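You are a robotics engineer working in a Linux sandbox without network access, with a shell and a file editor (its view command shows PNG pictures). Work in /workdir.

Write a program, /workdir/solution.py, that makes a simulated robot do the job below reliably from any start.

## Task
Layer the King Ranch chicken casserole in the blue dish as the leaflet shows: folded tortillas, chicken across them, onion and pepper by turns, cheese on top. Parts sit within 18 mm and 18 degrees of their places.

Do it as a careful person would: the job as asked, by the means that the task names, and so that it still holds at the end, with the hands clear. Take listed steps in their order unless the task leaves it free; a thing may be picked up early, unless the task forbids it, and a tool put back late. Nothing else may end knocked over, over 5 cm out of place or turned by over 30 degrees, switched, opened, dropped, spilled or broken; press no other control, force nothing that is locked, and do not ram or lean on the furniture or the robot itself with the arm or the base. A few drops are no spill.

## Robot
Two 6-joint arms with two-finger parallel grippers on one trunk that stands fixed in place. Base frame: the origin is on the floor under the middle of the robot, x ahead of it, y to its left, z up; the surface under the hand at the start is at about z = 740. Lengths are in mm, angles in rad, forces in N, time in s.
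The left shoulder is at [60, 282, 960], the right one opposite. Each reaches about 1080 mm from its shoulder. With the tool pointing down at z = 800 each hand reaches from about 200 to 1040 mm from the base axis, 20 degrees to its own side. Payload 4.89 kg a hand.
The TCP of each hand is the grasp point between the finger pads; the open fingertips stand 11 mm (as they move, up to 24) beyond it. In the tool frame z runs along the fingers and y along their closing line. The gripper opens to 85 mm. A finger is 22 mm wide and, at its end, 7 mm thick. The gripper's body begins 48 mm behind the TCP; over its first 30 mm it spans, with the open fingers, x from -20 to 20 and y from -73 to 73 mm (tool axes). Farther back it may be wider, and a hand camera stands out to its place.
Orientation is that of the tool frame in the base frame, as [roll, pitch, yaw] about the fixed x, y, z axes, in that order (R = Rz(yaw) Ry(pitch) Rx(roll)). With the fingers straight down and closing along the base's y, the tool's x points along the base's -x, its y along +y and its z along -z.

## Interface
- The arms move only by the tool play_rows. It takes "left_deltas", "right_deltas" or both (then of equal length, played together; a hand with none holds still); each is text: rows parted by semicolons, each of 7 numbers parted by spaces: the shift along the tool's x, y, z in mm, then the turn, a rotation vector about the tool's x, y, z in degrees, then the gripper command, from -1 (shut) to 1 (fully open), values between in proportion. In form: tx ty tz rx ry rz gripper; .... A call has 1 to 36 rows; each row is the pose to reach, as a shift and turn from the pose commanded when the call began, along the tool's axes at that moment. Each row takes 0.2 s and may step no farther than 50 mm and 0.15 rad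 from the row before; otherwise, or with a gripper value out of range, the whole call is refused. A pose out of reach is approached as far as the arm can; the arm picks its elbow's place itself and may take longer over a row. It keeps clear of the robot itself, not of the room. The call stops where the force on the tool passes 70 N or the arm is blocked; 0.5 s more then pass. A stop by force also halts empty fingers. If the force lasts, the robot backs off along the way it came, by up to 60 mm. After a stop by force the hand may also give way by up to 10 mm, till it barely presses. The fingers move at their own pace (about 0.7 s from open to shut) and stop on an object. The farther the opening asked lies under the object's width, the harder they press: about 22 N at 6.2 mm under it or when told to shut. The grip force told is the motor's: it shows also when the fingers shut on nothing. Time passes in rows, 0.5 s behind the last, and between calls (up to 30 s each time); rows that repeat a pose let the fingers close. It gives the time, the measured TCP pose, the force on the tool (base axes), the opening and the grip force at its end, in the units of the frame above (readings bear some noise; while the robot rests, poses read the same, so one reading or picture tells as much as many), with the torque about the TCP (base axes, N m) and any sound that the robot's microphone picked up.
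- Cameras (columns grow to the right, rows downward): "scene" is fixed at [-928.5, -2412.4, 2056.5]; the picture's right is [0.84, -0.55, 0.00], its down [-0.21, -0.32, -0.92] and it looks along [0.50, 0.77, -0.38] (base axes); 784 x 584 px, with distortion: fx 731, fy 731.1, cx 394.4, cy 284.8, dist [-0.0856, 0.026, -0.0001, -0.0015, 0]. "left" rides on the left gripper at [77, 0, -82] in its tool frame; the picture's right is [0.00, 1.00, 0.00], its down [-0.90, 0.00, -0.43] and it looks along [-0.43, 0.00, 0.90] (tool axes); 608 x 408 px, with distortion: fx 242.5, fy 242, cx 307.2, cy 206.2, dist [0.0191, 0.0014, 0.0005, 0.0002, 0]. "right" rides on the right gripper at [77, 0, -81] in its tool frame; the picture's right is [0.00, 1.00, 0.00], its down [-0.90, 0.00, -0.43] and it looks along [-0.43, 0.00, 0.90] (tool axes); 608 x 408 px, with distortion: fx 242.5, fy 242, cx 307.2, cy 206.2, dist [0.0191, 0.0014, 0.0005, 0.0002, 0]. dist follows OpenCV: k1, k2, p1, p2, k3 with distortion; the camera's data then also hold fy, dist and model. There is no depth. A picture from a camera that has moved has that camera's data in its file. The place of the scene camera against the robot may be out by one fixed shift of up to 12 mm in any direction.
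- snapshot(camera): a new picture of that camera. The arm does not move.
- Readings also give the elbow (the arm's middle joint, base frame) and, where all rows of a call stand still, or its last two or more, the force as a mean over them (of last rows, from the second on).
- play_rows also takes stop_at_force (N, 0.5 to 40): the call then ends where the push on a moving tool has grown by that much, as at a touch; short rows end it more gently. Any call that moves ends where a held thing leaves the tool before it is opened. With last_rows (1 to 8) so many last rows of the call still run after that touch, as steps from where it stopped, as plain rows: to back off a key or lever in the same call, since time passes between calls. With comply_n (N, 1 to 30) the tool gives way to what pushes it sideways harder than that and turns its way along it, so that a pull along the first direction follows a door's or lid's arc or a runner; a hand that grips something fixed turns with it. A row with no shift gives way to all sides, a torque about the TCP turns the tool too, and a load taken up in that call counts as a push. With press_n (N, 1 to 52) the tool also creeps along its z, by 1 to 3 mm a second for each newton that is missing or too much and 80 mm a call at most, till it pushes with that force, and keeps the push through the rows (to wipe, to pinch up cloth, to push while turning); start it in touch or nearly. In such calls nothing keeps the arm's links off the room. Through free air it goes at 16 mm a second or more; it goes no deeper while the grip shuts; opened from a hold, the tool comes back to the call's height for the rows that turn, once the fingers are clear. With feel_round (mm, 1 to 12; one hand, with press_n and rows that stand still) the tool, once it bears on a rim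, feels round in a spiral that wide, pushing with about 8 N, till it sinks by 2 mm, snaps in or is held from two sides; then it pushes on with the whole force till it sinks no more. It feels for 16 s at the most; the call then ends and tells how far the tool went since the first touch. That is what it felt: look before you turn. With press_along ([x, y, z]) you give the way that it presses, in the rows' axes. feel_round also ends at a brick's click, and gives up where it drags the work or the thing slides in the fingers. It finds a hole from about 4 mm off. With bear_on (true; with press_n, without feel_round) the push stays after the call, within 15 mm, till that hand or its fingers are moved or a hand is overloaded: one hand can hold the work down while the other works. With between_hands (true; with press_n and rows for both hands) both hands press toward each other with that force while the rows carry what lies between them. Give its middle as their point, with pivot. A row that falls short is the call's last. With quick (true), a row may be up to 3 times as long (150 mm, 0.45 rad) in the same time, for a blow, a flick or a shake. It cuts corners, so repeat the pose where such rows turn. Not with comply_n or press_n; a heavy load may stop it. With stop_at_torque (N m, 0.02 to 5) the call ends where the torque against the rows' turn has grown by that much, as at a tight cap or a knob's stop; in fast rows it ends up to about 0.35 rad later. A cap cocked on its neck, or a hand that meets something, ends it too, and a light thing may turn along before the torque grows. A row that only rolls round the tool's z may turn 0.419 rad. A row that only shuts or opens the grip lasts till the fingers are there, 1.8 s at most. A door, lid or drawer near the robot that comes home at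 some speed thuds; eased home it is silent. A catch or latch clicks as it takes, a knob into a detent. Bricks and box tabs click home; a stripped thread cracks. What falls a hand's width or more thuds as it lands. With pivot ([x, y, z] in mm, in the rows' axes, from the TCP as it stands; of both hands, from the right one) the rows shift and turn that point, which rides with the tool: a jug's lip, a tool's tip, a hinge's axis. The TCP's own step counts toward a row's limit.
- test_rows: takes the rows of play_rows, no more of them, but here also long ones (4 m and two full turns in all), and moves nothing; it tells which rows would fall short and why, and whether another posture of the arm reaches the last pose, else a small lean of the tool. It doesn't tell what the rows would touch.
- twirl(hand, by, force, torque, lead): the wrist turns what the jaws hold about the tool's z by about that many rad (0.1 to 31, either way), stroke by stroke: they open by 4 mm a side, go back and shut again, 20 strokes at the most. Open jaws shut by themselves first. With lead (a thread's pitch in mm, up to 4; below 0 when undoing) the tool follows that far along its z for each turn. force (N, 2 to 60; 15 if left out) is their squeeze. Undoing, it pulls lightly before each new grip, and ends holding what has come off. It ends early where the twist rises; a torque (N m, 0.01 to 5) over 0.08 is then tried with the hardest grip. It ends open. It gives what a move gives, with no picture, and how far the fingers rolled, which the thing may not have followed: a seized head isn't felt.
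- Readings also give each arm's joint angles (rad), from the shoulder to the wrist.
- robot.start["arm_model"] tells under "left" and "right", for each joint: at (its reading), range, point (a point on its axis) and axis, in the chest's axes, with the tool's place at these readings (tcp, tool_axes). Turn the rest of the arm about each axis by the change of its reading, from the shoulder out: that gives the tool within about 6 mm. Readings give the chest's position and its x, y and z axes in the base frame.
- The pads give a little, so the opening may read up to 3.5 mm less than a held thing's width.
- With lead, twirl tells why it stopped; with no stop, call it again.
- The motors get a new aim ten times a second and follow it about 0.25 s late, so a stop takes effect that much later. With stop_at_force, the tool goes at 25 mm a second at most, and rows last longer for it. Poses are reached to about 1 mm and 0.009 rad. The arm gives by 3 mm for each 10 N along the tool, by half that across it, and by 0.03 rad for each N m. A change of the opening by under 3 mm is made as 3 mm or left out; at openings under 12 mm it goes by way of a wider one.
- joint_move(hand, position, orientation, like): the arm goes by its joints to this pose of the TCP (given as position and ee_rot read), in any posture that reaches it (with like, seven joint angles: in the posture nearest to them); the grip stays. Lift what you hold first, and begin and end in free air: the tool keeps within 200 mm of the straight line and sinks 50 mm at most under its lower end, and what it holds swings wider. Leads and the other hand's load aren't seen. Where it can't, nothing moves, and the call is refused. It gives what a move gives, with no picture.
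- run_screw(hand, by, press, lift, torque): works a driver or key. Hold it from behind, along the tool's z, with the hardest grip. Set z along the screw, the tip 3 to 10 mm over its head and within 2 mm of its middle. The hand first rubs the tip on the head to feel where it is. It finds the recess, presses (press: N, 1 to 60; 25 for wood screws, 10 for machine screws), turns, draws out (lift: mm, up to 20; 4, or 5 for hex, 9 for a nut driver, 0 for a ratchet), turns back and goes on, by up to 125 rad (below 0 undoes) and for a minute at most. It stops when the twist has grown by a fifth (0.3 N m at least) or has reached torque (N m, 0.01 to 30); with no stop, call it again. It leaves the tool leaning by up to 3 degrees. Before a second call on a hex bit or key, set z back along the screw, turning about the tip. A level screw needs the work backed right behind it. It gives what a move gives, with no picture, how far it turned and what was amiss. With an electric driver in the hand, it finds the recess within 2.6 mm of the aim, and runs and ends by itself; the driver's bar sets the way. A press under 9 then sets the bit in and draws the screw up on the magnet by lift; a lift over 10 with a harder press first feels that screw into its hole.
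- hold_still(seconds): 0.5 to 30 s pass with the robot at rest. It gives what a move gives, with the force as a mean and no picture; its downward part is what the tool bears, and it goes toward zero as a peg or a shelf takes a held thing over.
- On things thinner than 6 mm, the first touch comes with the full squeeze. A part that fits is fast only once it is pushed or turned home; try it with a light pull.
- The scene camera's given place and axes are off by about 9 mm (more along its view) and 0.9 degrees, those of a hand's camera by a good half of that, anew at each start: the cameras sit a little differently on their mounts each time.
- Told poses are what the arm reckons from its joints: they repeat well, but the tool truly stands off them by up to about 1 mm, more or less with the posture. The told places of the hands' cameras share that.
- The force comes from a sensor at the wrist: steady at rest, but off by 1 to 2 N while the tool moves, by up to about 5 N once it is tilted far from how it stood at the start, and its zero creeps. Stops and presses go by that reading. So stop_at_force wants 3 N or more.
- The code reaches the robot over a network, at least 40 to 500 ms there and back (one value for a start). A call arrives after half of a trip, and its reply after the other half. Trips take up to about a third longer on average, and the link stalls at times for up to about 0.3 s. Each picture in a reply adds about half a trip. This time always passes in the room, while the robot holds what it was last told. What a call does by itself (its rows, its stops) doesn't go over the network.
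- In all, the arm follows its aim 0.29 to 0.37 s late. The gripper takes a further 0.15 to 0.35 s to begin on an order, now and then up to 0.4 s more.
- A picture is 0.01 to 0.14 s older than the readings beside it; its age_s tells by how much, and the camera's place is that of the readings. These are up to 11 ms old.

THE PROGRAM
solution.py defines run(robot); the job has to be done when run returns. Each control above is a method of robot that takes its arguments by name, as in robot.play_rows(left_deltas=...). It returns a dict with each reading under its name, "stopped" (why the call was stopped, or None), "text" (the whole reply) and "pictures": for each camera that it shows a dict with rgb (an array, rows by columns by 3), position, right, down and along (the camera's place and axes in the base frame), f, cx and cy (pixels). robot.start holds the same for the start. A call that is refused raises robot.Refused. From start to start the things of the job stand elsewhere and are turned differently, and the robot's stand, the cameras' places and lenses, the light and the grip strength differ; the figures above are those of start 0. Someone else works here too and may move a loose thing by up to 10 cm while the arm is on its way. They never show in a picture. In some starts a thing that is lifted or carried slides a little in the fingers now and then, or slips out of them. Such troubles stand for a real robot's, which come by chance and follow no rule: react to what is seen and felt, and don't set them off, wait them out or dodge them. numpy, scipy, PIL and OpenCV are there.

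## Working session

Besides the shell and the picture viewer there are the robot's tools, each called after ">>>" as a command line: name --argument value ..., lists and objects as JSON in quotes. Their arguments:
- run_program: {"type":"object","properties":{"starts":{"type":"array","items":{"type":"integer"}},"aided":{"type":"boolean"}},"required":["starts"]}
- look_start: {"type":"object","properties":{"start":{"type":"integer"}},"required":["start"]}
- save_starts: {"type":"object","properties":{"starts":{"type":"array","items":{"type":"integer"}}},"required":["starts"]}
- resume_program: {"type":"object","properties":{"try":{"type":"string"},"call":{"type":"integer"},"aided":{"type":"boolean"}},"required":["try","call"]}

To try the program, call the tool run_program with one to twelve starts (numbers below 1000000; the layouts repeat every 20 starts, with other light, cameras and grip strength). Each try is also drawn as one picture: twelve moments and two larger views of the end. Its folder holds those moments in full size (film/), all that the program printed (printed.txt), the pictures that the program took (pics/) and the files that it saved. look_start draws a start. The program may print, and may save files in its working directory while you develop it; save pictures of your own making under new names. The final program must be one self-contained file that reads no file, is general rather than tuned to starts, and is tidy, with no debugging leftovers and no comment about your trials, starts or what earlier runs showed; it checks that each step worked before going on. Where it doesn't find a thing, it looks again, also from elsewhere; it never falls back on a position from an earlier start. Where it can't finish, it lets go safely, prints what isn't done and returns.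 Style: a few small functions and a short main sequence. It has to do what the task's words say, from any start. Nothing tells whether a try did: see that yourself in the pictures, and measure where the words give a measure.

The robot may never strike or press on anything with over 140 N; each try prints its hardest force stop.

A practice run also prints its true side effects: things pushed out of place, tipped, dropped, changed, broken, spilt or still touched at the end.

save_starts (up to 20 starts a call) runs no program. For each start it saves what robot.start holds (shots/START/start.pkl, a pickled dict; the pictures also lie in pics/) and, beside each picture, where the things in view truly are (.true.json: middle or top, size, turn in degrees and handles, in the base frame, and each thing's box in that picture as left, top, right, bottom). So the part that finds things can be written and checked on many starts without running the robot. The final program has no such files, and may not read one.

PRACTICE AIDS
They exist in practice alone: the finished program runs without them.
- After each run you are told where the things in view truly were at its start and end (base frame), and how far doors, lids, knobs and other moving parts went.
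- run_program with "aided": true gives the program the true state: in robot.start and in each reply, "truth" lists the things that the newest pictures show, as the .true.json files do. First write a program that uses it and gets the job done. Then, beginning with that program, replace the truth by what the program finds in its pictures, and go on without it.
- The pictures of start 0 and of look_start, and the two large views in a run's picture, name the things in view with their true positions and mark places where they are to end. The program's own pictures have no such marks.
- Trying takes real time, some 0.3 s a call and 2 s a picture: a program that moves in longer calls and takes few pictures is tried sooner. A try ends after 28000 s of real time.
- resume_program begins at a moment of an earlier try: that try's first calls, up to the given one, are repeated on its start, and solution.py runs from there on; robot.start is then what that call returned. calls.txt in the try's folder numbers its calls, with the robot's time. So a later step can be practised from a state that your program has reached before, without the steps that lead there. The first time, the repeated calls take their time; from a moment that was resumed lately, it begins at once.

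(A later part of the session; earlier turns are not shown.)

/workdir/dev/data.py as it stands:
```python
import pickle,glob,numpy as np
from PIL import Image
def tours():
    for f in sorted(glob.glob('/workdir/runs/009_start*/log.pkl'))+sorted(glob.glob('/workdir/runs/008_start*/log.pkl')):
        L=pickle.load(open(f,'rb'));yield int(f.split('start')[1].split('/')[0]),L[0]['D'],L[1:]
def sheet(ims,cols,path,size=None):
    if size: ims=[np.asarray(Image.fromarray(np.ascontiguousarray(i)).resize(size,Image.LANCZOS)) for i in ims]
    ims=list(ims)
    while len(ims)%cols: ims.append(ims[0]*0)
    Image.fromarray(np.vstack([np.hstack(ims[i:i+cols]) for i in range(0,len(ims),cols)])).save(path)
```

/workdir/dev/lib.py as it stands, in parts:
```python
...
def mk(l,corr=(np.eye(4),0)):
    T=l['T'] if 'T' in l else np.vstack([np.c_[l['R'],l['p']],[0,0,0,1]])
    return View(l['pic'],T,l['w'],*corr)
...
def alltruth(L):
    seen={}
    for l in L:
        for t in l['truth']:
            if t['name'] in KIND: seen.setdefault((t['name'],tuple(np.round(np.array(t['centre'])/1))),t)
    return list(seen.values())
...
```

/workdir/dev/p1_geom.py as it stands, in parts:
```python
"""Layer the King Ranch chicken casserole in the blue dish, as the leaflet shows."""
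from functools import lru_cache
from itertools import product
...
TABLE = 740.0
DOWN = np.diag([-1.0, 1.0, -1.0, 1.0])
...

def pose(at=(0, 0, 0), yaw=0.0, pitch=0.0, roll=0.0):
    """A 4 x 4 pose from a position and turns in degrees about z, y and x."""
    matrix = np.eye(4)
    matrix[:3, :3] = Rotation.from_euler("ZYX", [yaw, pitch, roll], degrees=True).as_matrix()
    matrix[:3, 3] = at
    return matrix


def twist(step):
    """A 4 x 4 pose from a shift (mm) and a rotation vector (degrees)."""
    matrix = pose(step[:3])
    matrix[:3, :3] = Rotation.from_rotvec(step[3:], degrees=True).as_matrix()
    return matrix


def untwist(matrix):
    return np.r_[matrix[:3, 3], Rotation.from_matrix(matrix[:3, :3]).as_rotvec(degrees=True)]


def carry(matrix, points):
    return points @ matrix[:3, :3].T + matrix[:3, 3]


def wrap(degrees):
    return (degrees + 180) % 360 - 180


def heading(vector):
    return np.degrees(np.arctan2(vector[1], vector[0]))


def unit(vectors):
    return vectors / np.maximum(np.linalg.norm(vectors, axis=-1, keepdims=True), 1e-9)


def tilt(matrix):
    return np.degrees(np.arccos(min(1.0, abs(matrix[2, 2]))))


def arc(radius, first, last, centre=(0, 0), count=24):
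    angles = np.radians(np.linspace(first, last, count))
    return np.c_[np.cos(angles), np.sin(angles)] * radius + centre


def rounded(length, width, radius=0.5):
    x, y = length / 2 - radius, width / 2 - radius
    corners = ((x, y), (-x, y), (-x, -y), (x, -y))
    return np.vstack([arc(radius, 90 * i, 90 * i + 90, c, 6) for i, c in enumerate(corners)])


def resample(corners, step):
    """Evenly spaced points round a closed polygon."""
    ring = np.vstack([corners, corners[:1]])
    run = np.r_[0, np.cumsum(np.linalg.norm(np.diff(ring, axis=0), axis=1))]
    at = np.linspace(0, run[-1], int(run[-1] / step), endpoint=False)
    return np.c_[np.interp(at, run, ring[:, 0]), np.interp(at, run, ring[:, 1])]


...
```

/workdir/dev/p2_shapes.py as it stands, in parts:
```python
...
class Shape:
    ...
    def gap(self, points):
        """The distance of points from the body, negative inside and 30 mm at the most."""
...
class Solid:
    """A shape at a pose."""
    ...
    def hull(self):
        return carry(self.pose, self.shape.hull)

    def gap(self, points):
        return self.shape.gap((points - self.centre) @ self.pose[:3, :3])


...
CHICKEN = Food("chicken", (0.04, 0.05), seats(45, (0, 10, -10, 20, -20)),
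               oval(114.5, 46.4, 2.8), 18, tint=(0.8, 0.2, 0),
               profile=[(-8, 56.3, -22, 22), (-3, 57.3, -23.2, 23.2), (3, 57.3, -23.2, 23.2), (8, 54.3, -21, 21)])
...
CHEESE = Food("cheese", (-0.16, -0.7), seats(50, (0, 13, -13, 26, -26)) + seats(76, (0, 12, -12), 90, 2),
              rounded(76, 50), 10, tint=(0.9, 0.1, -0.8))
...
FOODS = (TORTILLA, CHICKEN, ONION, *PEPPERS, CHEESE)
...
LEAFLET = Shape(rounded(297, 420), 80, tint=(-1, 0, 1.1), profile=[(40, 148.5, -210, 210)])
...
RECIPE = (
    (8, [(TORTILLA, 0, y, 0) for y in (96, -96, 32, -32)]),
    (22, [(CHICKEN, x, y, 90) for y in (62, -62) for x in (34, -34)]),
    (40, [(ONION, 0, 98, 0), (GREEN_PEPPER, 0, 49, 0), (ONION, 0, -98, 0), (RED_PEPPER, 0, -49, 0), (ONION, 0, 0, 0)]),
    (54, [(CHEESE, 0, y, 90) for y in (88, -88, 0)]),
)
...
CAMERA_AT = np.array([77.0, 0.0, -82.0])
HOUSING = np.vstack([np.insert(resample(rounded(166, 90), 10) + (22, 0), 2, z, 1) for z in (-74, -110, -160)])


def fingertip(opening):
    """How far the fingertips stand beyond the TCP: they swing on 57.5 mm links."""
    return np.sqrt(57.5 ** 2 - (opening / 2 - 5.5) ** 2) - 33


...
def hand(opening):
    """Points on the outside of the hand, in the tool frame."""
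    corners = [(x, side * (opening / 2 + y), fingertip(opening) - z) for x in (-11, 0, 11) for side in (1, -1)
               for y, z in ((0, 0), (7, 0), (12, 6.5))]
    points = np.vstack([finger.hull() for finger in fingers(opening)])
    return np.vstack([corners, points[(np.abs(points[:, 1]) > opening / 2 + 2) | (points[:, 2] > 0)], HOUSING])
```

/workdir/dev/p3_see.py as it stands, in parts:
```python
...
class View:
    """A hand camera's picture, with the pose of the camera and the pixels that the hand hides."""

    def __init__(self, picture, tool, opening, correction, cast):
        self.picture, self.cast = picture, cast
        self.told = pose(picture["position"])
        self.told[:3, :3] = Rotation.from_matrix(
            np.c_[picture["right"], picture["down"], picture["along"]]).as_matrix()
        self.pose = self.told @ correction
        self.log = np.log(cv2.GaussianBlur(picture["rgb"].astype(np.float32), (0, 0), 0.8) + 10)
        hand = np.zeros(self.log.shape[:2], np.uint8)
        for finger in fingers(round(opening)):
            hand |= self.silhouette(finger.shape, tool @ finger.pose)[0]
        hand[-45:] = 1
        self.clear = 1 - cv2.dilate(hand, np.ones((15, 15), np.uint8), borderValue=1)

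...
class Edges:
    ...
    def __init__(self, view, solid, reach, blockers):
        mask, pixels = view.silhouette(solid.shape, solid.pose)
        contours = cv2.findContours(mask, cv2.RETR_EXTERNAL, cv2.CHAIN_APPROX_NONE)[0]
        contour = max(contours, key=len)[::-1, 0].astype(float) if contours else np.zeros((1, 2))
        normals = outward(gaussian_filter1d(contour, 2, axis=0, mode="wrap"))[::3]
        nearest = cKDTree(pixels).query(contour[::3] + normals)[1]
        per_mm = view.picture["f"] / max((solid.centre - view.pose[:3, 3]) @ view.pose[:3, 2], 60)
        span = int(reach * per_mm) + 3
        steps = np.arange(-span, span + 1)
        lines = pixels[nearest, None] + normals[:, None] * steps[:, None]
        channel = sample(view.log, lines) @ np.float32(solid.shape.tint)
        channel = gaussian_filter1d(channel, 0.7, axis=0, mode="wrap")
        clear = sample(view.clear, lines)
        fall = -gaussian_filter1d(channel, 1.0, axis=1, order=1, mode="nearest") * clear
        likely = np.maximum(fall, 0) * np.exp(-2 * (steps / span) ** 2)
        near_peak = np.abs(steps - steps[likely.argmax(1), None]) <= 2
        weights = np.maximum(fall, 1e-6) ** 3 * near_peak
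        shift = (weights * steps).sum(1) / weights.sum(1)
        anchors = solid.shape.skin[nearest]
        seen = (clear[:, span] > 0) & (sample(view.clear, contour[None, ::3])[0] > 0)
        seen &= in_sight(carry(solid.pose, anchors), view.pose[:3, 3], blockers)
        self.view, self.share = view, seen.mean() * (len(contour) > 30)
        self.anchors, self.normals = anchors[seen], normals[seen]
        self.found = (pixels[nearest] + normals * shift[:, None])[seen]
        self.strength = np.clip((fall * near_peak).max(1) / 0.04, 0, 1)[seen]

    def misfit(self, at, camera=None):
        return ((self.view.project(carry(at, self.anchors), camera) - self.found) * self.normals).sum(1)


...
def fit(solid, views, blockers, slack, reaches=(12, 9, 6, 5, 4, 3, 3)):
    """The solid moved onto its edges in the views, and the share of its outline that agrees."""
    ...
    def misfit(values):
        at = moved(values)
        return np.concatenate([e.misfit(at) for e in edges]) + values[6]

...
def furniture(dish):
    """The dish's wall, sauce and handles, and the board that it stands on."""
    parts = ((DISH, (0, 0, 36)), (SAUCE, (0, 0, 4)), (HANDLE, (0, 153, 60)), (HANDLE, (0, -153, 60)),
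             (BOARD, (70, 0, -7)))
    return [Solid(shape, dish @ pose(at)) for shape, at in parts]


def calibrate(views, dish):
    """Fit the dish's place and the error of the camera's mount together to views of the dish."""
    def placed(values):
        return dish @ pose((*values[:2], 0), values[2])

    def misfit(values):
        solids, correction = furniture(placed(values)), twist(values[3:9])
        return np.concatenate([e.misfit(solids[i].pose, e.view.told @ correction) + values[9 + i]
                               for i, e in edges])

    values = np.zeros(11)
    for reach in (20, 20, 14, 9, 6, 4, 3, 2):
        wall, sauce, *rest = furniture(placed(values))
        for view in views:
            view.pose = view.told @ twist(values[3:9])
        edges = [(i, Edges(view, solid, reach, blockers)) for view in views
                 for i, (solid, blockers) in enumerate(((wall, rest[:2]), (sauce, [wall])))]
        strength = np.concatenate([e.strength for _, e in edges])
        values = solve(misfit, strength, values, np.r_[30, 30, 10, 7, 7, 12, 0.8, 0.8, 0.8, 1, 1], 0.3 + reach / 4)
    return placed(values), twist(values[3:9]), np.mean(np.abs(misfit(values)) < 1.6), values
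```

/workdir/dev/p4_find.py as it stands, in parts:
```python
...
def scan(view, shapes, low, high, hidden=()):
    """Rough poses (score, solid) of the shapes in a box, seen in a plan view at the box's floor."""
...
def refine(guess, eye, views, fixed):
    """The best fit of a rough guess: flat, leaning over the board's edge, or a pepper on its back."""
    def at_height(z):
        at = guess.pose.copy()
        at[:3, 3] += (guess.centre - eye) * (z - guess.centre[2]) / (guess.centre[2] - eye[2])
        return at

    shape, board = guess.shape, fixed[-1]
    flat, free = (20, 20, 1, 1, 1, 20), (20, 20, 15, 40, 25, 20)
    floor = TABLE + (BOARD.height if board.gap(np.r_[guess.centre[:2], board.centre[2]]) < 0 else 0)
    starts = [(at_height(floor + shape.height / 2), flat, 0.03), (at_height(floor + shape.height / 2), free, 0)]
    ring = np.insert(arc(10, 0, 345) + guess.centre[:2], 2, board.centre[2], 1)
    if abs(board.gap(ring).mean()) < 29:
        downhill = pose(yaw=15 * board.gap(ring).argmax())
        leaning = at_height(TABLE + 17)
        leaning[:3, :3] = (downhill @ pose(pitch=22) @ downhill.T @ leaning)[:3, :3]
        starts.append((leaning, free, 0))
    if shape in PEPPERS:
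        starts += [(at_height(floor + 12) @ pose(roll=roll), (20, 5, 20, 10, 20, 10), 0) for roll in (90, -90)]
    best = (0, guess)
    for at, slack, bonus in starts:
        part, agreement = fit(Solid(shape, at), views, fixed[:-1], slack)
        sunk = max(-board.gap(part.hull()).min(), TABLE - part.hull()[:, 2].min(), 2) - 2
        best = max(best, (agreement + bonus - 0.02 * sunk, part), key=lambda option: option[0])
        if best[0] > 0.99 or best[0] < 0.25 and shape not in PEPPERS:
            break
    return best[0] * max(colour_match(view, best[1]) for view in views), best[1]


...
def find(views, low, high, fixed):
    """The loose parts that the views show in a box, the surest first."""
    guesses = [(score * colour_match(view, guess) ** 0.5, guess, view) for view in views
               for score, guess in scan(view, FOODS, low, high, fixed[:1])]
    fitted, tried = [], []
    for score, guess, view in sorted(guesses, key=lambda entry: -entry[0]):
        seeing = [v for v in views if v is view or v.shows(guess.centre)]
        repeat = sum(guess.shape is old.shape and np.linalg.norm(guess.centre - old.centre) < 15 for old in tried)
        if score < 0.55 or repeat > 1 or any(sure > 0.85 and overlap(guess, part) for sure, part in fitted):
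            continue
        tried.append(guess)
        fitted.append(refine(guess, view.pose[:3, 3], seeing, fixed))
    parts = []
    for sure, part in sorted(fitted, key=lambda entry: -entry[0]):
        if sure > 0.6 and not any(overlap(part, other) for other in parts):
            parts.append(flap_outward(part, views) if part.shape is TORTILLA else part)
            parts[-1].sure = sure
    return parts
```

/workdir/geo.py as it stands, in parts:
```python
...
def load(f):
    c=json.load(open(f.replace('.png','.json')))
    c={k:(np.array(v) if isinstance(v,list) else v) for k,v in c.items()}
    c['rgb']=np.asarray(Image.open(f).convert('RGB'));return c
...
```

```bash
cd /workdir/dev; python - <<'E'
import pickle
o=pickle.load(open('/workdir/shots/3/start.pkl','rb'));print([k for k in o]);print(o['chest position'])
s=open('p2_shapes.py').read()
s=s.replace('''HOUSING = np.vstack([np.insert(resample(rounded(166, 90), 10) + (22, 0), 2, z, 1) for z in (-74, -110, -160)])''','''HOUSING = np.vstack([np.insert(resample(rounded(166, 90), 10) + (22, 0), 2, z, 1) for z in (-74, -110, -160)]
                    + [np.insert(arc(70, 0, 345), 2, z, 1) for z in (-200, -250, -300)])''')
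open('p2_shapes.py','w').write(s)
s=open('p3_see.py').read()
s=s.replace('''    def __init__(self, picture, tool, opening, correction, cast):
        self.picture, self.cast = picture, cast
        self.told = pose(picture["position"])
''','''    def __init__(self, picture, tool, opening, correction, cast, bias=0):
        self.picture, self.cast = picture, cast
        self.told = pose(np.subtract(picture["position"], bias))
''')
s=s.replace("solid.shape.skin[nearest]","solid.shape.rings.reshape(-1, 3)[nearest]")
s=s.replace("np.mean(np.abs(misfit(values)) < 1.6), values","np.mean(np.abs(misfit(values)) < 1.6)")
s=s.replace("        hand = np.zeros","        hidden = np.zeros").replace("            hand |=","            hidden |=").replace("        hand[-45:]","        hidden[-45:]").replace("cv2.dilate(hand,","cv2.dilate(hidden,")
open('p3_see.py','w').write(s)
s=open('p4_find.py').read()
s=s.replace("fit(Solid(shape, at), views, fixed[:-1], slack)","fit(Solid(shape, at), views, fixed[:1], slack)")
s=s.replace("shape, board = guess.shape, fixed[-1]","shape, board = guess.shape, fixed[4]")
s=s.replace("scan(view, FOODS, low, high, fixed[:1])","scan(view, FOODS, low, high, fixed[:1] + fixed[5:])")
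s=s.replace("if sure > 0.6 and","if sure > 0.72 and")
s=s.replace("""        best = max(best, (agreement + bonus - 0.02 * sunk""","""        part.pose[2, 3] += sunk
        best = max(best, (agreement + bonus - 0.02 * sunk""")
open('p4_find.py','w').write(s)
E
cat > p5_arm.py <<'E'


# ---------------------------------------------------------------- moving

CRUISE = TABLE + 102
WIDE = 85


class Stuck(Exception):
    """The job cannot go on."""


def lean_and_yaw(tool):
    """A tool's turn, split into its lean from straight down (a rotation vector) and its yaw."""
    axis = np.cross((0, 0, -1), tool[:3, 2])
    lean = unit(axis) * np.degrees(np.arctan2(np.linalg.norm(axis), -tool[2, 2]))
    return lean, heading((twist(np.r_[0, 0, 0, -lean]) @ tool @ DOWN)[:3, 0])


def line(start, goal, step=40.0):
    """Poses from start to goal, short enough apart for a row each."""
    move = untwist(np.linalg.inv(start) @ goal)
    count = int(max(np.linalg.norm(move[:3]) / step, np.linalg.norm(move[3:]) / 7)) + 1
    return [start @ twist(move * i / count) for i in range(1, count + 1)]


class Arm:
    """One arm with its gripper and its camera."""

    def __init__(self, robot, side):
        self.robot, self.side, self.sign = robot, side, 1 if side == "left" else -1
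        self.base = np.add(robot.start["chest position"], (60, 420 * self.sign, 0))
        self.rest = pose(self.base + (290, -30 * self.sign, 110)) @ DOWN
        self.correction, self.cast, self.bias = np.eye(4), 0, np.zeros(3)
        self.wall, self.asked, self.load = np.inf, WIDE, None
        self.read(robot.start)

    def read(self, reply):
        self.pose = pose(reply[f"{self.side}_position"] - self.bias, *np.degrees(reply[f"{self.side}_ee_rot"][::-1]))
        self.opening, self.squeeze = reply[f"{self.side}_gripper_width"], reply[f"{self.side}_gripper_force"]

    def posture(self, tool):
        """Where the forearm ends, seen from the arm's base, the arm's bearing, and the wrist's roll."""
        centre = carry(tool, np.array([0, 0, -242.0])) - self.base
        bearing = np.arctan2(centre[1], centre[0]) + self.sign * np.arcsin(133.5 / max(np.hypot(*centre[:2]), 134))
        normal = np.array([-np.sin(bearing), np.cos(bearing), 0])
        link = unit(np.cross(tool[:3, 2], normal))
        roll = np.degrees(np.arctan2(link @ tool[:3, 1], -link @ tool[:3, 0]))
        return centre - 100 * link + 133.5 * self.sign * normal, np.degrees(bearing), roll

    def reaches(self, tool):
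        end, _, roll = self.posture(tool)
        return (np.linalg.norm(end) < 805 and np.hypot(*end[:2]) > 110 and abs(roll) < 163
                and end[1] + self.base[1] < self.wall - 82 and end[2] + self.base[2] > CRUISE + 10)

    def play(self, poses, **options):
        """Go through the poses; False if the arm was stopped on the way."""
        for first in range(0, len(poses), 36):
            here = np.linalg.inv(self.pose)
            rows = ";".join(" ".join(f"{value:.3f}" for value in (*untwist(here @ at), self.asked / 42.5 - 1))
                            for at in poses[first:first + 36])
            reply = self.robot.play_rows(**{f"{self.side}_deltas": rows}, **options)
            self.read(reply)
            if reply["stopped"]:
                return False
        return True

    def grip(self, opening):
        self.asked = min(opening, WIDE)
        self.play([self.pose] * 2)

    def holds(self):
        return self.squeeze > 1.2 and self.opening > self.asked + 0.3

    def raised(self, tool):
        """The pose straight above this one at which hand and load pass over the dish."""
        points = hand(50) if self.load is None else np.vstack([hand(50), self.load.hull()])
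        return pose((0, 0, max(0, CRUISE - carry(tool, points)[:, 2].min()))) @ tool

    def travel(self, goal):
        """Go up, across and down to the goal, turning the way that the wrist allows."""
        ends = np.array([np.r_[at[:3, 3], *lean_and_yaw(at)] for at in (self.raised(self.pose), self.raised(goal))])
        for end, at in zip(ends, (self.pose, goal)):
            _, bearing, roll = self.posture(at)
            end[6] = bearing + roll + wrap(end[6] - bearing - roll)
        change = ends[1] - ends[0]
        count = int(max(np.linalg.norm(change[:3]) / 42, (np.linalg.norm(change[3:6]) + abs(change[6])) / 7)) + 1
        across = [self.raised(twist(at[:6]) @ pose(yaw=at[6]) @ DOWN) for at in np.linspace(*ends, count + 1)]
        poses = line(self.pose, across[0]) + across + line(across[-1], goal) + [goal]
        return self.play(poses) and np.linalg.norm(self.pose[:3, 3] - goal[:3, 3]) < 12

    def ease(self, goal):
        """Go straight to the goal, slowly at the end, stopping at a touch; tells how far short it ended."""
        way = goal[:3, 3] - self.pose[:3, 3]
        near = pose(-unit(way) * min(18, np.linalg.norm(way))) @ goal
        if not self.play(line(self.pose, near, 30) + line(near, goal, 2) + [goal], stop_at_force=4):
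            self.play([pose(-unit(way) * 1.5) @ self.pose] * 2)
        return np.linalg.norm(goal[:3, 3] - self.pose[:3, 3])

    def snapshot(self):
        picture = self.robot.snapshot(camera=self.side)["pictures"][self.side]
        return View(picture, self.pose, min(self.opening, WIDE), self.correction, self.cast, self.bias)

    def look(self, point, stations):
        """Views of a point from camera stations (x, y, z from the point, yaw), leaning where reach is short."""
        views = []
        for *offset, yaw in stations:
            tools = [pose(point, pitch=pitch, roll=roll) @ pose(offset) @ pose(yaw=yaw) @ DOWN @ pose(-CAMERA_AT)
                     for pitch, roll in ((0, 0), (-10, 0), (0, 10), (-20, 0), (-10, 10), (-30, 0), (0, 20), (-20, 20))]
            tool = next((tool for tool in map(self.raised, tools) if self.reaches(tool)), None)
            if tool is not None:
                self.asked = WIDE
                self.travel(tool)
                views.append(self.snapshot())
        return views
E
cat > p6_plan.py <<'E'


# ---------------------------------------------------------------- planning

Grasp = namedtuple("Grasp", "cost tool width opening held")
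Release = namedtuple("Release", "cost tool part")
LET_GO = 5


def tightness(points, obstacles):
    """Infinite where the points touch something, and else the higher the less room they have."""
    if gap(points, obstacles).min() < 1.3:
        return np.inf
    return 1.5 * max(0, 6 - gap(points + (0, 0, 5), obstacles).min())


def plan_release(arm, held, width, goal, obstacles, budget=40.0):
    """The best way to let go of a held part at its goal: leaning, shifted or higher where room is short."""
    to_tool = np.linalg.inv(held.pose)
    along = (goal @ to_tool)[:3, 0]
    across = unit(np.cross((0, 0, 1), along))
    on_edge = abs(held.pose[2, 2]) < 0.5
    leans = (40, -40) if on_edge else (0, 5, -5, 10, -10, 15, -15, 20, -20)
    options = [(0.6 * abs(shift) + 0.12 * abs(lean) + 0.2 * abs(pitch) + 0.35 * drop, shift, lean, pitch, drop)
               for shift, lean, pitch, drop in product((0, 2.5, -2.5, 5, -5, 8, -8), leans, (0, 12, -12),
                                                       (1.5, 4.5, 8, 12))]
    best = Release(budget, None, None)
    for cost, shift, lean, pitch, drop in sorted(options):
        if cost >= best.cost:
            break
        part = Solid(held.shape, twist(np.r_[goal[:3, 3] + across * shift, along * lean + across * pitch])
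                     @ pose(-goal[:3, 3]) @ goal)
        part.pose[2, 3] += goal[2, 3] - held.shape.height / 2 + drop - part.hull()[:, 2].min()
        tool = part.pose @ to_tool
        if arm.reaches(tool):
            cost += tightness(np.vstack([carry(tool, hand(min(round(width) + LET_GO, WIDE))), part.hull()]), obstacles)
            if cost < best.cost and arm.reaches(pose((0, 0, 80)) @ tool):
                best = Release(cost, tool, part)
    return best if best.part else None


def grasp_options(part):
    """All the ways to take a part, as (cost, seat, width, pitch, roll, depth, opening, flip)."""
    places = part.shape.seats
    if tilt(part.pose) > 55:
        upright = pose(roll=-90 * np.sign(part.pose[2, 1]))
        places = [(pose(seat[:3, 3]) @ upright, part.shape.height, 4.5 - poorness) for seat, _, poorness in places]
    half = part.shape.height / 2
    for (seat, width, poorness), pitch, roll, shallow, (spare, narrowness), flip in product(
            places, (0, 15, -15, 30, -30), (0, 8, -8, 16, -16, 24, -24), (0, 2.5, 5, -3),
            ((14, 0), (9, 1.5), (6, 4)), (0, 180)):
        depth = half - 2.5 - shallow
        if half + depth - width / 2 * np.sin(np.radians(abs(roll))) > 4:
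            cost = poorness + 0.12 * abs(pitch) + 0.3 * abs(roll) + 0.7 * abs(shallow) + narrowness
            yield cost, seat, width, pitch, roll, depth, min(width + spare, WIDE), flip


def plan_grasp(arm, part, obstacles, goal=None):
    """The best way to take a part; with a goal, the best from which it can also be laid there."""
    best, releases = Grasp(50.0, None, 0, 0, None), {}
    for cost, seat, width, pitch, roll, depth, opening, flip in sorted(grasp_options(part), key=lambda o: o[0]):
        if cost >= best.cost:
            break
        into_seat = pose(yaw=flip) @ DOWN @ pose((0, 0, depth - fingertip(width)))
        tool = part.pose @ seat @ pose(pitch=pitch, roll=roll) @ into_seat
        if not arm.reaches(tool) or not arm.reaches(pose((0, 0, 80)) @ tool):
            continue
        points = carry(tool, np.vstack([hand(opening), hand(width)[:18]]))
        cost += 0.06 * tilt(tool) + tightness(points, obstacles)
        way = [-tool[:3, 2] * back for back in (12, 25, 40)] + [(0, 0, up) for up in (12, 25, 45)]
        if cost >= best.cost or any(gap(points + step, obstacles).min() < 1 for step in way):
            continue
        held = Solid(part.shape, np.linalg.inv(seat @ pose(pitch=pitch) @ into_seat))
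        if goal is not None:
            key = id(seat), pitch, flip
            if key not in releases:
                releases[key] = plan_release(arm, held, width, goal, obstacles, best.cost - cost)
            cost += releases[key].cost if releases[key] else np.inf
        if cost < best.cost:
            best = Grasp(cost, tool, width, opening, held)
    return best if best.held else None
E
sed -i 's/^from functools import lru_cache/from collections import namedtuple\nfrom functools import lru_cache/' p1_geom.py
cat > /tmp/d.py <<'E'
import sys;sys.path.insert(0,'/workdir/dev')
from lib import *
import time
class R: start=pickle.load(open('/workdir/shots/0/start.pkl','rb'))
arms={s:Arm(R,s) for s in('left','right')}
for a in arms.values(): print(a.posture(a.pose),R.start[a.side+'_joint angles'],a.posture(a.rest),a.posture(a.pose@pose(yaw=-30))[2],lean_and_yaw(a.pose@pose(yaw=-30)))
for s,D,L in list(tours())[:5]:
    dish=pose(D-[0,0,8]);F=furniture(dish);T=alltruth(L)
    C=pickle.load(open('corr.pkl','rb'))
    V=[mk(l,C[s,l['side']]) for l in L if l['tag'] in('survey','over') or l['tag'][0]=='close']
    F.append(Solid(LEAFLET,pose(D*[1,1,0]+[272,0,742],pitch=-60)@pose((148.5,0,-40))))
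    parts=find(V[::2],D+[-260,-590,1],D+[310,590,0],F);arms['left'].wall=D[1]+630
    print('start',s,len(parts));laid=[]
    for z,layer in RECIPE:
        for sh,x,y,yaw in layer:
            goal=dish@pose((x,y,z+sh.height/2),yaw)
            p=[p for p in parts if p.shape is sh]
            if not p: continue
            p=p[0];parts.remove(p);a=arms['left' if p.centre[1]>D[1] else 'right'];t0=time.time()
            gs=[plan_grasp(a,p,F+parts+laid,goal@pose(yaw=y)) for y in((0,180) if sh in(CHICKEN,CHEESE) else (0,))]
            i=min(range(len(gs)),key=lambda i:gs[i].cost if gs[i] else 99);g=gs[i]
            if g:
                r=plan_release(a,g.held,g.width,goal@pose(yaw=180*i),F+parts+laid)
                print('  %-12s tilt %2.0f cost %.1f open %d handtilt %.0f held %s | rel %.1f %s tilt %.0f  t=%.1f'%(sh.name,tilt(p.pose),g.cost,g.opening,tilt(g.tool),g.held.centre,r.cost,r.part.centre-goal[:3,3],tilt(r.tool),time.time()-t0))
                goal[:2,3]=r.part.centre[:2]
            else:
                g=plan_grasp(a,p,F+parts+laid);print('  ',sh.name,'NO DIRECT',g and (g.cost,g.held.centre),time.time()-t0)
            laid.append(Solid(sh,goal))
E
python /tmp/d.py
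```

```text
['stopped', 'text', 'time_s', 'left_position', 'left_ee_rot', 'left_wrist_force', 'left_torque', 'left_gripper_width', 'left_gripper_force', 'left_joint angles', 'left_elbow', 'right_position', 'right_ee_rot', 'right_wrist_force', 'right_torque', 'right_gripper_width', 'right_gripper_force', 'right_joint angles', 'right_elbow', 'chest position', 'chest axes', 'pictures', 'arm_model']
[0.1, 0.1, 960.0]
(array([368.6,  -0.2, 313.2]), np.float64(-0.02976739901961008), np.float64(-0.05310663845079326)) [-0.002, -0.017, 0.0, 1.876, 1.859, 1.571, -0.002] (array([148.3,  57.9, 352. ]), np.float64(21.345618807820927), np.float64(21.345618807820927)) -30.053106638450785 (array([0., 0., 0.]), np.float64(30.023339230104646))
(array([445.9, 166.4, 296.9]), np.float64(20.469884830903734), np.float64(20.561100862275214)) [0.356, 0.241, 0.0, 1.63, 1.869, 1.571, 0.358] (array([148.3, -57.9, 352. ]), np.float64(-21.345618807820927), np.float64(-21.345618807820927)) -9.438899137724782 (array([-0.1,  0.1,  0. ]), np.float64(29.90883892345712))
start 10 16
  tortilla     tilt  1 cost 6.0 open 64 handtilt 1 held [-0.   0.  16.6] | rel 5.9 [ 0.  -5.   9.7] tilt 20  t=0.9
  tortilla     tilt  0 cost 22.6 open 64 handtilt 15 held [-30.9   0.   29.9] | rel 4.4 [ 0.   0.  10.4] tilt 25  t=1.2
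  tortilla     tilt  0 cost 2.3 open 64 handtilt 0 held [-0.   0.  16.6] | rel 2.3 [0.  0.  7.8] tilt 15  t=0.0
  tortilla     tilt  0 cost 6.7 open 64 handtilt 0 held [15.   0.  16.6] | rel 2.9 [ 0.  0. 16.] tilt 12  t=0.2
  chicken      tilt  0 cost 4.4 open 54 handtilt 0 held [-0.   0.  17.9] | rel 1.1 [0.  0.  3.5] tilt 5  t=0.2
  chicken      tilt  0 cost 1.1 open 59 handtilt 0 held [-0.   0.  15.4] | rel 1.1 [0.  0.  3.5] tilt 5  t=0.0
  chicken      tilt  0 cost 1.1 open 59 handtilt 0 held [-0.   0.  15.4] | rel 1.1 [0.  0.  3.5] tilt 5  t=0.0
  chicken      tilt  0 cost 1.1 open 59 handtilt 0 held [-0.   0.  15.4] | rel 1.1 [0.  0.  3.5] tilt 5  t=0.0
  onion        tilt 18 cost 7.2 open 58 handtilt 18 held [-0.   0.  20.1] | rel 4.4 [ 0.  -0.   8.6] tilt 20  t=0.9
  green pepper tilt  0 cost 0.5 open 23 handtilt 0 held [-0.  8. 20.] | rel 0.5 [0.  0.  1.5] tilt 0  t=0.0
  onion        tilt 18 cost 7.3 open 58 handtilt 18 held [-0.   0.  20.1] | rel 4.4 [0.  0.  8.6] tilt 20  t=1.7
  red pepper   tilt  0 cost 2.7 open 23 handtilt 0 held [-0.  8. 20.] | rel 2.7 [0.  0.  4.2] tilt 15  t=0.1
  onion        tilt 15 cost 3.9 open 58 handtilt 15 held [-6.   0.  17.6] | rel 1.7 [0.  0.  5.2] tilt 10  t=0.2
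  cheese       tilt  0 cost 2.3 open 64 handtilt 0 held [-0.   0.  21.1] | rel 0.5 [0.  0.  1.5] tilt 0  t=0.1
  cheese       tilt  0 cost 0.5 open 64 handtilt 0 held [-0.   0.  18.6] | rel 0.5 [0.  0.  1.5] tilt 0  t=0.0
  cheese       tilt  0 cost 0.5 open 64 handtilt 0 held [-0.   0.  18.6] | rel 0.5 [0.  0.  1.5] tilt 0  t=0.0
start 11 16
  tortilla     tilt  1 cost 6.0 open 64 handtilt 1 held [-0.   0.  16.6] | rel 5.9 [ 0.  -5.   9.7] tilt 20  t=0.8
  tortilla     tilt  0 cost 21.6 open 59 handtilt 15 held [-30.9   0.   27.4] | rel 4.4 [ 0.   2.5 10.4] tilt 25  t=1.2
  tortilla     tilt  0 cost 2.4 open 64 handtilt 0 held [-0.   0.  16.6] | rel 2.3 [0.  0.  7.8] tilt 15  t=0.0
  tortilla     tilt  1 cost 4.5 open 59 handtilt 1 held [-0.   0.  16.6] | rel 2.9 [ 0.  0. 16.] tilt 12  t=0.1
  chicken      tilt  0 cost 1.1 open 59 handtilt 0 held [-0.   0.  15.4] | rel 1.1 [0.  0.  3.5] tilt 5  t=0.0
  chicken      tilt  0 cost 1.1 open 59 handtilt 0 held [-0.   0.  15.4] | rel 1.1 [0.  0.  3.5] tilt 5  t=0.0
  chicken      tilt  0 cost 1.1 open 59 handtilt 0 held [-0.   0.  15.4] | rel 1.1 [0.  0.  3.5] tilt 5  t=0.0
   chicken NO DIRECT None 8.149662494659424
  onion        tilt  0 cost 5.3 open 58 handtilt 0 held [-0.   0.  17.6] | rel 5.3 [ 0.  -2.5  8.6] tilt 20  t=0.9
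  green pepper tilt  0 cost 0.5 open 23 handtilt 0 held [-0.  8. 20.] | rel 0.5 [0.  0.  1.5] tilt 0  t=0.0
  onion        tilt  0 cost 5.2 open 58 handtilt 0 held [-0.   0.  17.6] | rel 5.2 [0.  2.5 8.6] tilt 20  t=0.8
  red pepper   tilt 15 cost 6.3 open 23 handtilt 1 held [-12.4   9.3  16.7] | rel 2.9 [0.  0.  8.3] tilt 25  t=0.2
  onion        tilt 11 cost 2.4 open 58 handtilt 11 held [-0.   0.  17.6] | rel 1.7 [0.  0.  5.2] tilt 10  t=0.1
  cheese       tilt  0 cost 0.5 open 64 handtilt 0 held [-0.   0.  18.6] | rel 0.5 [0.  0.  1.5] tilt 0  t=0.0
  cheese       tilt  0 cost 0.5 open 64 handtilt 0 held [-0.   0.  18.6] | rel 0.5 [0.  0.  1.5] tilt 0  t=0.0
  cheese       tilt  0 cost 0.5 open 64 handtilt 0 held [-0.   0.  18.6] | rel 0.5 [0.  0.  1.5] tilt 0  t=0.0
start 12 15
  tortilla     tilt  0 cost 5.9 open 64 handtilt 0 held [-0.   0.  16.6] | rel 5.9 [ 0.  -5.   9.7] tilt 20  t=0.8
  tortilla     tilt  0 cost 5.9 open 64 handtilt 0 held [-0.   0.  16.6] | rel 5.9 [0.  5.  9.7] tilt 20  t=0.5
  tortilla     tilt  0 cost 17.2 open 64 handtilt 30 held [-27.7   0.   37.6] | rel 2.9 [ 0.  0. 16.] tilt 18  t=1.0
  tortilla     tilt  0 cost 2.9 open 64 handtilt 0 held [-0.   0.  16.6] | rel 2.9 [ 0.  0. 16.] tilt 12  t=0.1
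  chicken      tilt  0 cost 1.1 open 59 handtilt 0 held [-0.   0.  15.4] | rel 1.1 [0.  0.  3.5] tilt 5  t=0.0
   chicken NO DIRECT None 7.204347610473633
  chicken      tilt  0 cost 1.2 open 59 handtilt 0 held [-0.   0.  15.4] | rel 1.1 [0.  0.  3.5] tilt 5  t=0.0
  chicken      tilt  0 cost 1.1 open 59 handtilt 0 held [-0.   0.  15.4] | rel 1.1 [0.  0.  3.5] tilt 5  t=0.0
  onion        tilt 16 cost 6.2 open 58 handtilt 16 held [-0.   0.  17.6] | rel 5.3 [ 0.  -2.5  8.6] tilt 20  t=1.0
  green pepper tilt  0 cost 0.5 open 23 handtilt 0 held [-0.  8. 20.] | rel 0.5 [0.  0.  1.5] tilt 0  t=0.0
  onion        tilt 14 cost 7.0 open 58 handtilt 14 held [-0.   0.  20.1] | rel 4.4 [0.  0.  8.6] tilt 20  t=1.2
  red pepper   tilt 23 cost 11.1 open 23 handtilt 6 held [-0.   8.  22.5] | rel 2.3 [0.  0.  4.5] tilt 21  t=0.4
  cheese       tilt  0 cost 0.5 open 64 handtilt 0 held [ 0.  -0.  18.6] | rel 0.5 [0.  0.  1.5] tilt 0  t=0.0
  cheese       tilt  0 cost 3.5 open 59 handtilt 0 held [ 0.  -0.  18.6] | rel 0.5 [0.  0.  1.5] tilt 0  t=0.1
  cheese       tilt  0 cost 0.5 open 64 handtilt 0 held [-0.   0.  18.6] | rel 0.5 [0.  0.  1.5] tilt 0  t=0.0
start 13 16
  tortilla     tilt  0 cost 21.0 open 64 handtilt 15 held [-30.9   0.   27.4] | rel 4.4 [ 0.  -2.5 10.4] tilt 25  t=1.5
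  tortilla     tilt  0 cost 5.9 open 64 handtilt 0 held [-0.   0.  16.6] | rel 5.9 [0.  5.  9.7] tilt 20  t=0.6
  tortilla     tilt 20 cost 6.6 open 64 handtilt 12 held [-0.   0.  19.1] | rel 1.7 [ 0.  -0.   5.8] tilt 10  t=0.1
  tortilla     tilt  1 cost 5.5 open 64 handtilt 1 held [-15.    0.   16.6] | rel 2.9 [ 0.  0. 16.] tilt 12  t=0.2
  chicken      tilt  0 cost 1.1 open 59 handtilt 0 held [-0.   0.  15.4] | rel 1.1 [0.  0.  3.5] tilt 5  t=0.0
  chicken      tilt  0 cost 1.1 open 59 handtilt 0 held [-0.   0.  15.4] | rel 1.1 [0.  0.  3.5] tilt 5  t=0.0
  chicken      tilt  0 cost 1.1 open 59 handtilt 0 held [-0.   0.  15.4] | rel 1.1 [0.  0.  3.5] tilt 5  t=0.0
  chicken      tilt  0 cost 4.4 open 59 handtilt 0 held [-0.   0.  17.9] | rel 1.1 [0.  0.  3.5] tilt 5  t=0.1
  onion        tilt 27 cost 8.9 open 58 handtilt 20 held [-0.   0.  17.6] | rel 5.3 [ 0.  -2.5  8.6] tilt 20  t=0.8
  green pepper tilt 89 cost 10.5 open 28 handtilt 15 held [-36.5  -0.   33.8] | rel 7.6 [ 0.   0.  15.7] tilt 50  t=1.9
  onion        tilt 20 cost 6.4 open 58 handtilt 20 held [-0.   0.  17.6] | rel 5.2 [0.  2.5 8.6] tilt 20  t=1.2
  red pepper   tilt  0 cost 2.9 open 23 handtilt 0 held [-0.  8. 20.] | rel 2.9 [ 0. -0.  5.] tilt 20  t=0.1
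  onion        tilt  0 cost 1.7 open 58 handtilt 0 held [-0.   0.  17.6] | rel 1.7 [0.  0.  5.2] tilt 10  t=0.1
  cheese       tilt  0 cost 0.5 open 64 handtilt 0 held [-0.   0.  18.6] | rel 0.5 [0.  0.  1.5] tilt 0  t=0.0
  cheese       tilt  0 cost 0.5 open 64 handtilt 0 held [-0.   0.  18.6] | rel 0.5 [0.  0.  1.5] tilt 0  t=0.0
  cheese       tilt  0 cost 4.2 open 59 handtilt 0 held [-13.    0.   18.6] | rel 0.5 [0.  0.  1.5] tilt 0  t=0.3
start 14 17
  tortilla     tilt  0 cost 5.9 open 64 handtilt 0 held [-0.   0.  16.6] | rel 5.9 [ 0.  -5.   9.7] tilt 20  t=0.6
  tortilla     tilt  0 cost 5.9 open 64 handtilt 0 held [-0.   0.  16.6] | rel 5.9 [0.  5.  9.7] tilt 20  t=0.6
  tortilla     tilt  6 cost 3.0 open 64 handtilt 6 held [-0.   0.  16.6] | rel 2.3 [0.  0.  7.8] tilt 15  t=0.1
  tortilla     tilt  0 cost 17.1 open 64 handtilt 30 held [-27.7   0.   37.6] | rel 2.9 [ 0.  0. 16.] tilt 18  t=1.1
  chicken      tilt  0 cost 1.1 open 59 handtilt 0 held [-0.   0.  15.4] | rel 1.1 [0.  0.  3.5] tilt 5  t=0.0
  chicken      tilt  0 cost 1.1 open 59 handtilt 0 held [-0.   0.  15.4] | rel 1.1 [0.  0.  3.5] tilt 5  t=0.0
   chicken NO DIRECT None 8.396764755249023
  chicken      tilt  0 cost 1.1 open 59 handtilt 0 held [-0.   0.  15.4] | rel 1.1 [0.  0.  3.5] tilt 5  t=0.0
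  onion        tilt  0 cost 5.3 open 58 handtilt 0 held [-0.   0.  17.6] | rel 5.3 [ 0.  -2.5  8.6] tilt 20  t=1.0
  green pepper tilt  0 cost 11.9 open 18 handtilt 8 held [-0.  8. 25.] | rel 0.5 [0.  0.  1.5] tilt 0  t=2.0
  onion        tilt  0 cost 5.2 open 58 handtilt 0 held [-0.   0.  17.6] | rel 5.2 [0.  2.5 8.6] tilt 20  t=0.9
  red pepper   tilt 26 cost 9.3 open 23 handtilt 11 held [12.8  9.3 20. ] | rel 2.3 [0.  0.  6.3] tilt 15  t=0.3
  onion        tilt 10 cost 2.3 open 58 handtilt 10 held [-0.   0.  17.6] | rel 1.7 [0.  0.  5.2] tilt 10  t=0.1
  cheese       tilt  0 cost 0.5 open 64 handtilt 0 held [-0.   0.  18.6] | rel 0.5 [0.  0.  1.5] tilt 0  t=0.0
  cheese       tilt  0 cost 0.6 open 64 handtilt 0 held [-0.   0.  18.6] | rel 0.5 [0.  0.  1.5] tilt 0  t=0.0
  cheese       tilt  0 cost 0.5 open 64 handtilt 0 held [-0.   0.  18.6] | rel 0.5 [0.  0.  1.5] tilt 0  t=0.0
```

```bash
cd /workdir/dev; python - <<'E'
s=open('p1_geom.py').read()
s=s.replace('''    matrix = np.eye(4)
    matrix[:3, :3] = Rotation.from_euler("ZYX", [yaw, pitch, roll], degrees=True).as_matrix()
    matrix[:3, 3] = at
    return matrix
''','''    matrix = np.eye(4)
    matrix[:3, :3], matrix[:3, 3] = turned(float(yaw), float(pitch), float(roll)), at
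    return matrix
''').replace('''def pose(at=''','''@lru_cache(maxsize=1024)
def turned(*angles):
    return Rotation.from_euler("ZYX", angles, degrees=True).as_matrix()


def pose(at=''')
open('p1_geom.py','w').write(s)
s=open('p5_arm.py').read()
s=s.replace("end[6] = bearing + roll + wrap(end[6] - bearing - roll)","end[6] = bearing - roll + wrap(end[6] - bearing + roll)")
open('p5_arm.py','w').write(s)
s=open('p6_plan.py').read()
s=s.replace('''    options = [(0.6 * abs(shift) + 0.12 * abs(lean) + 0.2 * abs(pitch) + 0.35 * drop, shift, lean, pitch, drop)
               for shift, lean, pitch, drop in product((0, 2.5, -2.5, 5, -5, 8, -8), leans, (0, 12, -12),
                                                       (1.5, 4.5, 8, 12))]
''','''    options = [(0.6 * abs(shift) + 0.25 * abs(lean) + 0.6 * abs(pitch) + 0.35 * drop, shift, lean, pitch, drop)
               for shift, lean, pitch, drop in product((0, 2.5, -2.5, 5, -5, 8, -8), leans, (0, 12, -12),
                                                       (1.5, 4.5, 8, 12))]
    obstacles = around(goal, obstacles)
''')
s=s.replace('''def plan_release(''','''def around(at, solids):
    """The solids that a hand working at this pose could meet."""
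    return [solid for solid in solids
            if np.linalg.norm(solid.centre - at[:3, 3]) < 130 + np.linalg.norm(solid.shape.extent)]


def plan_release(''')
s=s.replace('''(0, 15, -15, 30, -30), (0, 8, -8, 16, -16, 24, -24), (0, 2.5, 5, -3),''','''(0, 15, -15, 30, -30), (0, 5, -5, 10, -10, 16, -16, 24, -24), (-3, 0, 2, 4, 6, 8),''')
s=s.replace('''    best, releases = Grasp(50.0, None, 0, 0, None), {}
''','''    best, releases, near = Grasp(50.0, None, 0, 0, None), {}, around(part.pose, obstacles)
''')
s=s.replace('''        if not arm.reaches(tool) or not arm.reaches(pose((0, 0, 80)) @ tool):
            continue
        points = carry(tool, np.vstack([hand(opening), hand(width)[:18]]))
        cost += 0.06 * tilt(tool) + tightness(points, obstacles)
        way = [-tool[:3, 2] * back for back in (12, 25, 40)] + [(0, 0, up) for up in (12, 25, 45)]
        if cost >= best.cost or any(gap(points + step, obstacles).min() < 1 for step in way):
            continue
''','''        points = carry(tool, np.vstack([hand(opening), hand(width)[:18]]))
        cost += 0.06 * tilt(tool) + tightness(points, near)
        way = [-tool[:3, 2] * back for back in (12, 25, 40)] + [(0, 0, up) for up in (12, 25, 45)]
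        if (cost >= best.cost or not arm.reaches(tool) or not arm.reaches(pose((0, 0, 80)) @ tool)
                or any(gap(points + step, near).min() < 1 for step in way)):
            continue
''')
open('p6_plan.py','w').write(s)
E
cat > /tmp/d.py <<'E'
import sys;sys.path.insert(0,'/workdir/dev');sys.path.insert(0,'/workdir')
from lib import *
import time
class R: start=pickle.load(open('/workdir/shots/0/start.pkl','rb'))
arms={s:Arm(R,s) for s in('left','right')}
print(open('/workdir/tools_truth.py').read())
E
python /tmp/d.py; cat /workdir/shots/3/*scene*.true.json /workdir/shots/3/pics/*scene*.true.json 2>/dev/null | head -c 1500
```

```text
import json,sys,glob
def things(s):
    out={}
    for c in ('scene','left','right'):
        for t in json.load(open(f'shots/{s}/pics/000_{c}.true.json'))['things']:
            out[(t['name'],tuple(t['centre']))]=t
    return sorted(out.values(),key=lambda t:t['name'])
if __name__=='__main__':
    for s in range(20):
        print('--',s)
        for t in things(s): print('  ',t['name'][:14].ljust(14),[int(v) for v in t['centre']],[int(v) for v in t['size']] if s<2 else '',t['yaw'],t['tilt'])

{"time_s": 0.0, "things": [{"name": "folded tortilla", "centre": [615.0, 195.0, 761.0], "size": [50.0, 141.0, 14.0], "yaw": -90.0, "tilt": 0, "foot_top_z": [754.0, 768.0], "box": [332, 284, 344, 292]}, {"name": "folded tortilla", "centre": [615.0, 275.0, 761.0], "size": [50.0, 141.0, 14.0], "yaw": -90.0, "tilt": 0, "foot_top_z": [754.0, 768.0], "box": [324, 277, 350, 287]}, {"name": "folded tortilla", "centre": [785.0, 195.0, 761.0], "size": [50.0, 141.0, 14.0], "yaw": -90.0, "tilt": 0, "foot_top_z": [754.0, 768.0], "box": [381, 275, 392, 280]}, {"name": "folded tortilla", "centre": [861.0, 280.0, 761.0], "size": [50.0, 141.0, 14.0],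 "yaw": 75.0, "tilt": 0, "foot_top_z": [754.0, 768.0], "box": [365, 268, 394, 275]}, {"name": "chicken piece", "centre": [533.0, -294.0, 763.0], "size": [115.0, 45.0, 18.0], "yaw": 160.0, "tilt": 0, "foot_top_z": [754.0, 772.0], "box": [380, 320, 407, 330]}, {"name": "chicken piece", "centre": [660.0, -286.0, 763.0], "size": [115.0, 45.0, 18.0], "yaw": -90.0, "tilt": 0, "foot_top_z": [754.0, 772.0], "box": [407, 312, 428, 324]}, {"name": "chicken piece", "centre": [740.0, -286.0, 763.0], "size": [115.0, 45.0, 18.0], "yaw": -90.0, "tilt": 0, "foot_top_z": [754.0, 772.0], "box": [422, 307, 443, 320]}, {"name": "chicken piece", "centre": [859.0, -279.0, 763.0], "size": [115.0, 45.0, 18.0], "yaw": -96.0, "tilt": 0, "foot_top_z": [754.0, 772.0], "box": [444, 301, 462, 313]}, {"name": "half onion slice", "centre": [558.0, -409.0, 761.0], "size": [44.0, 
```

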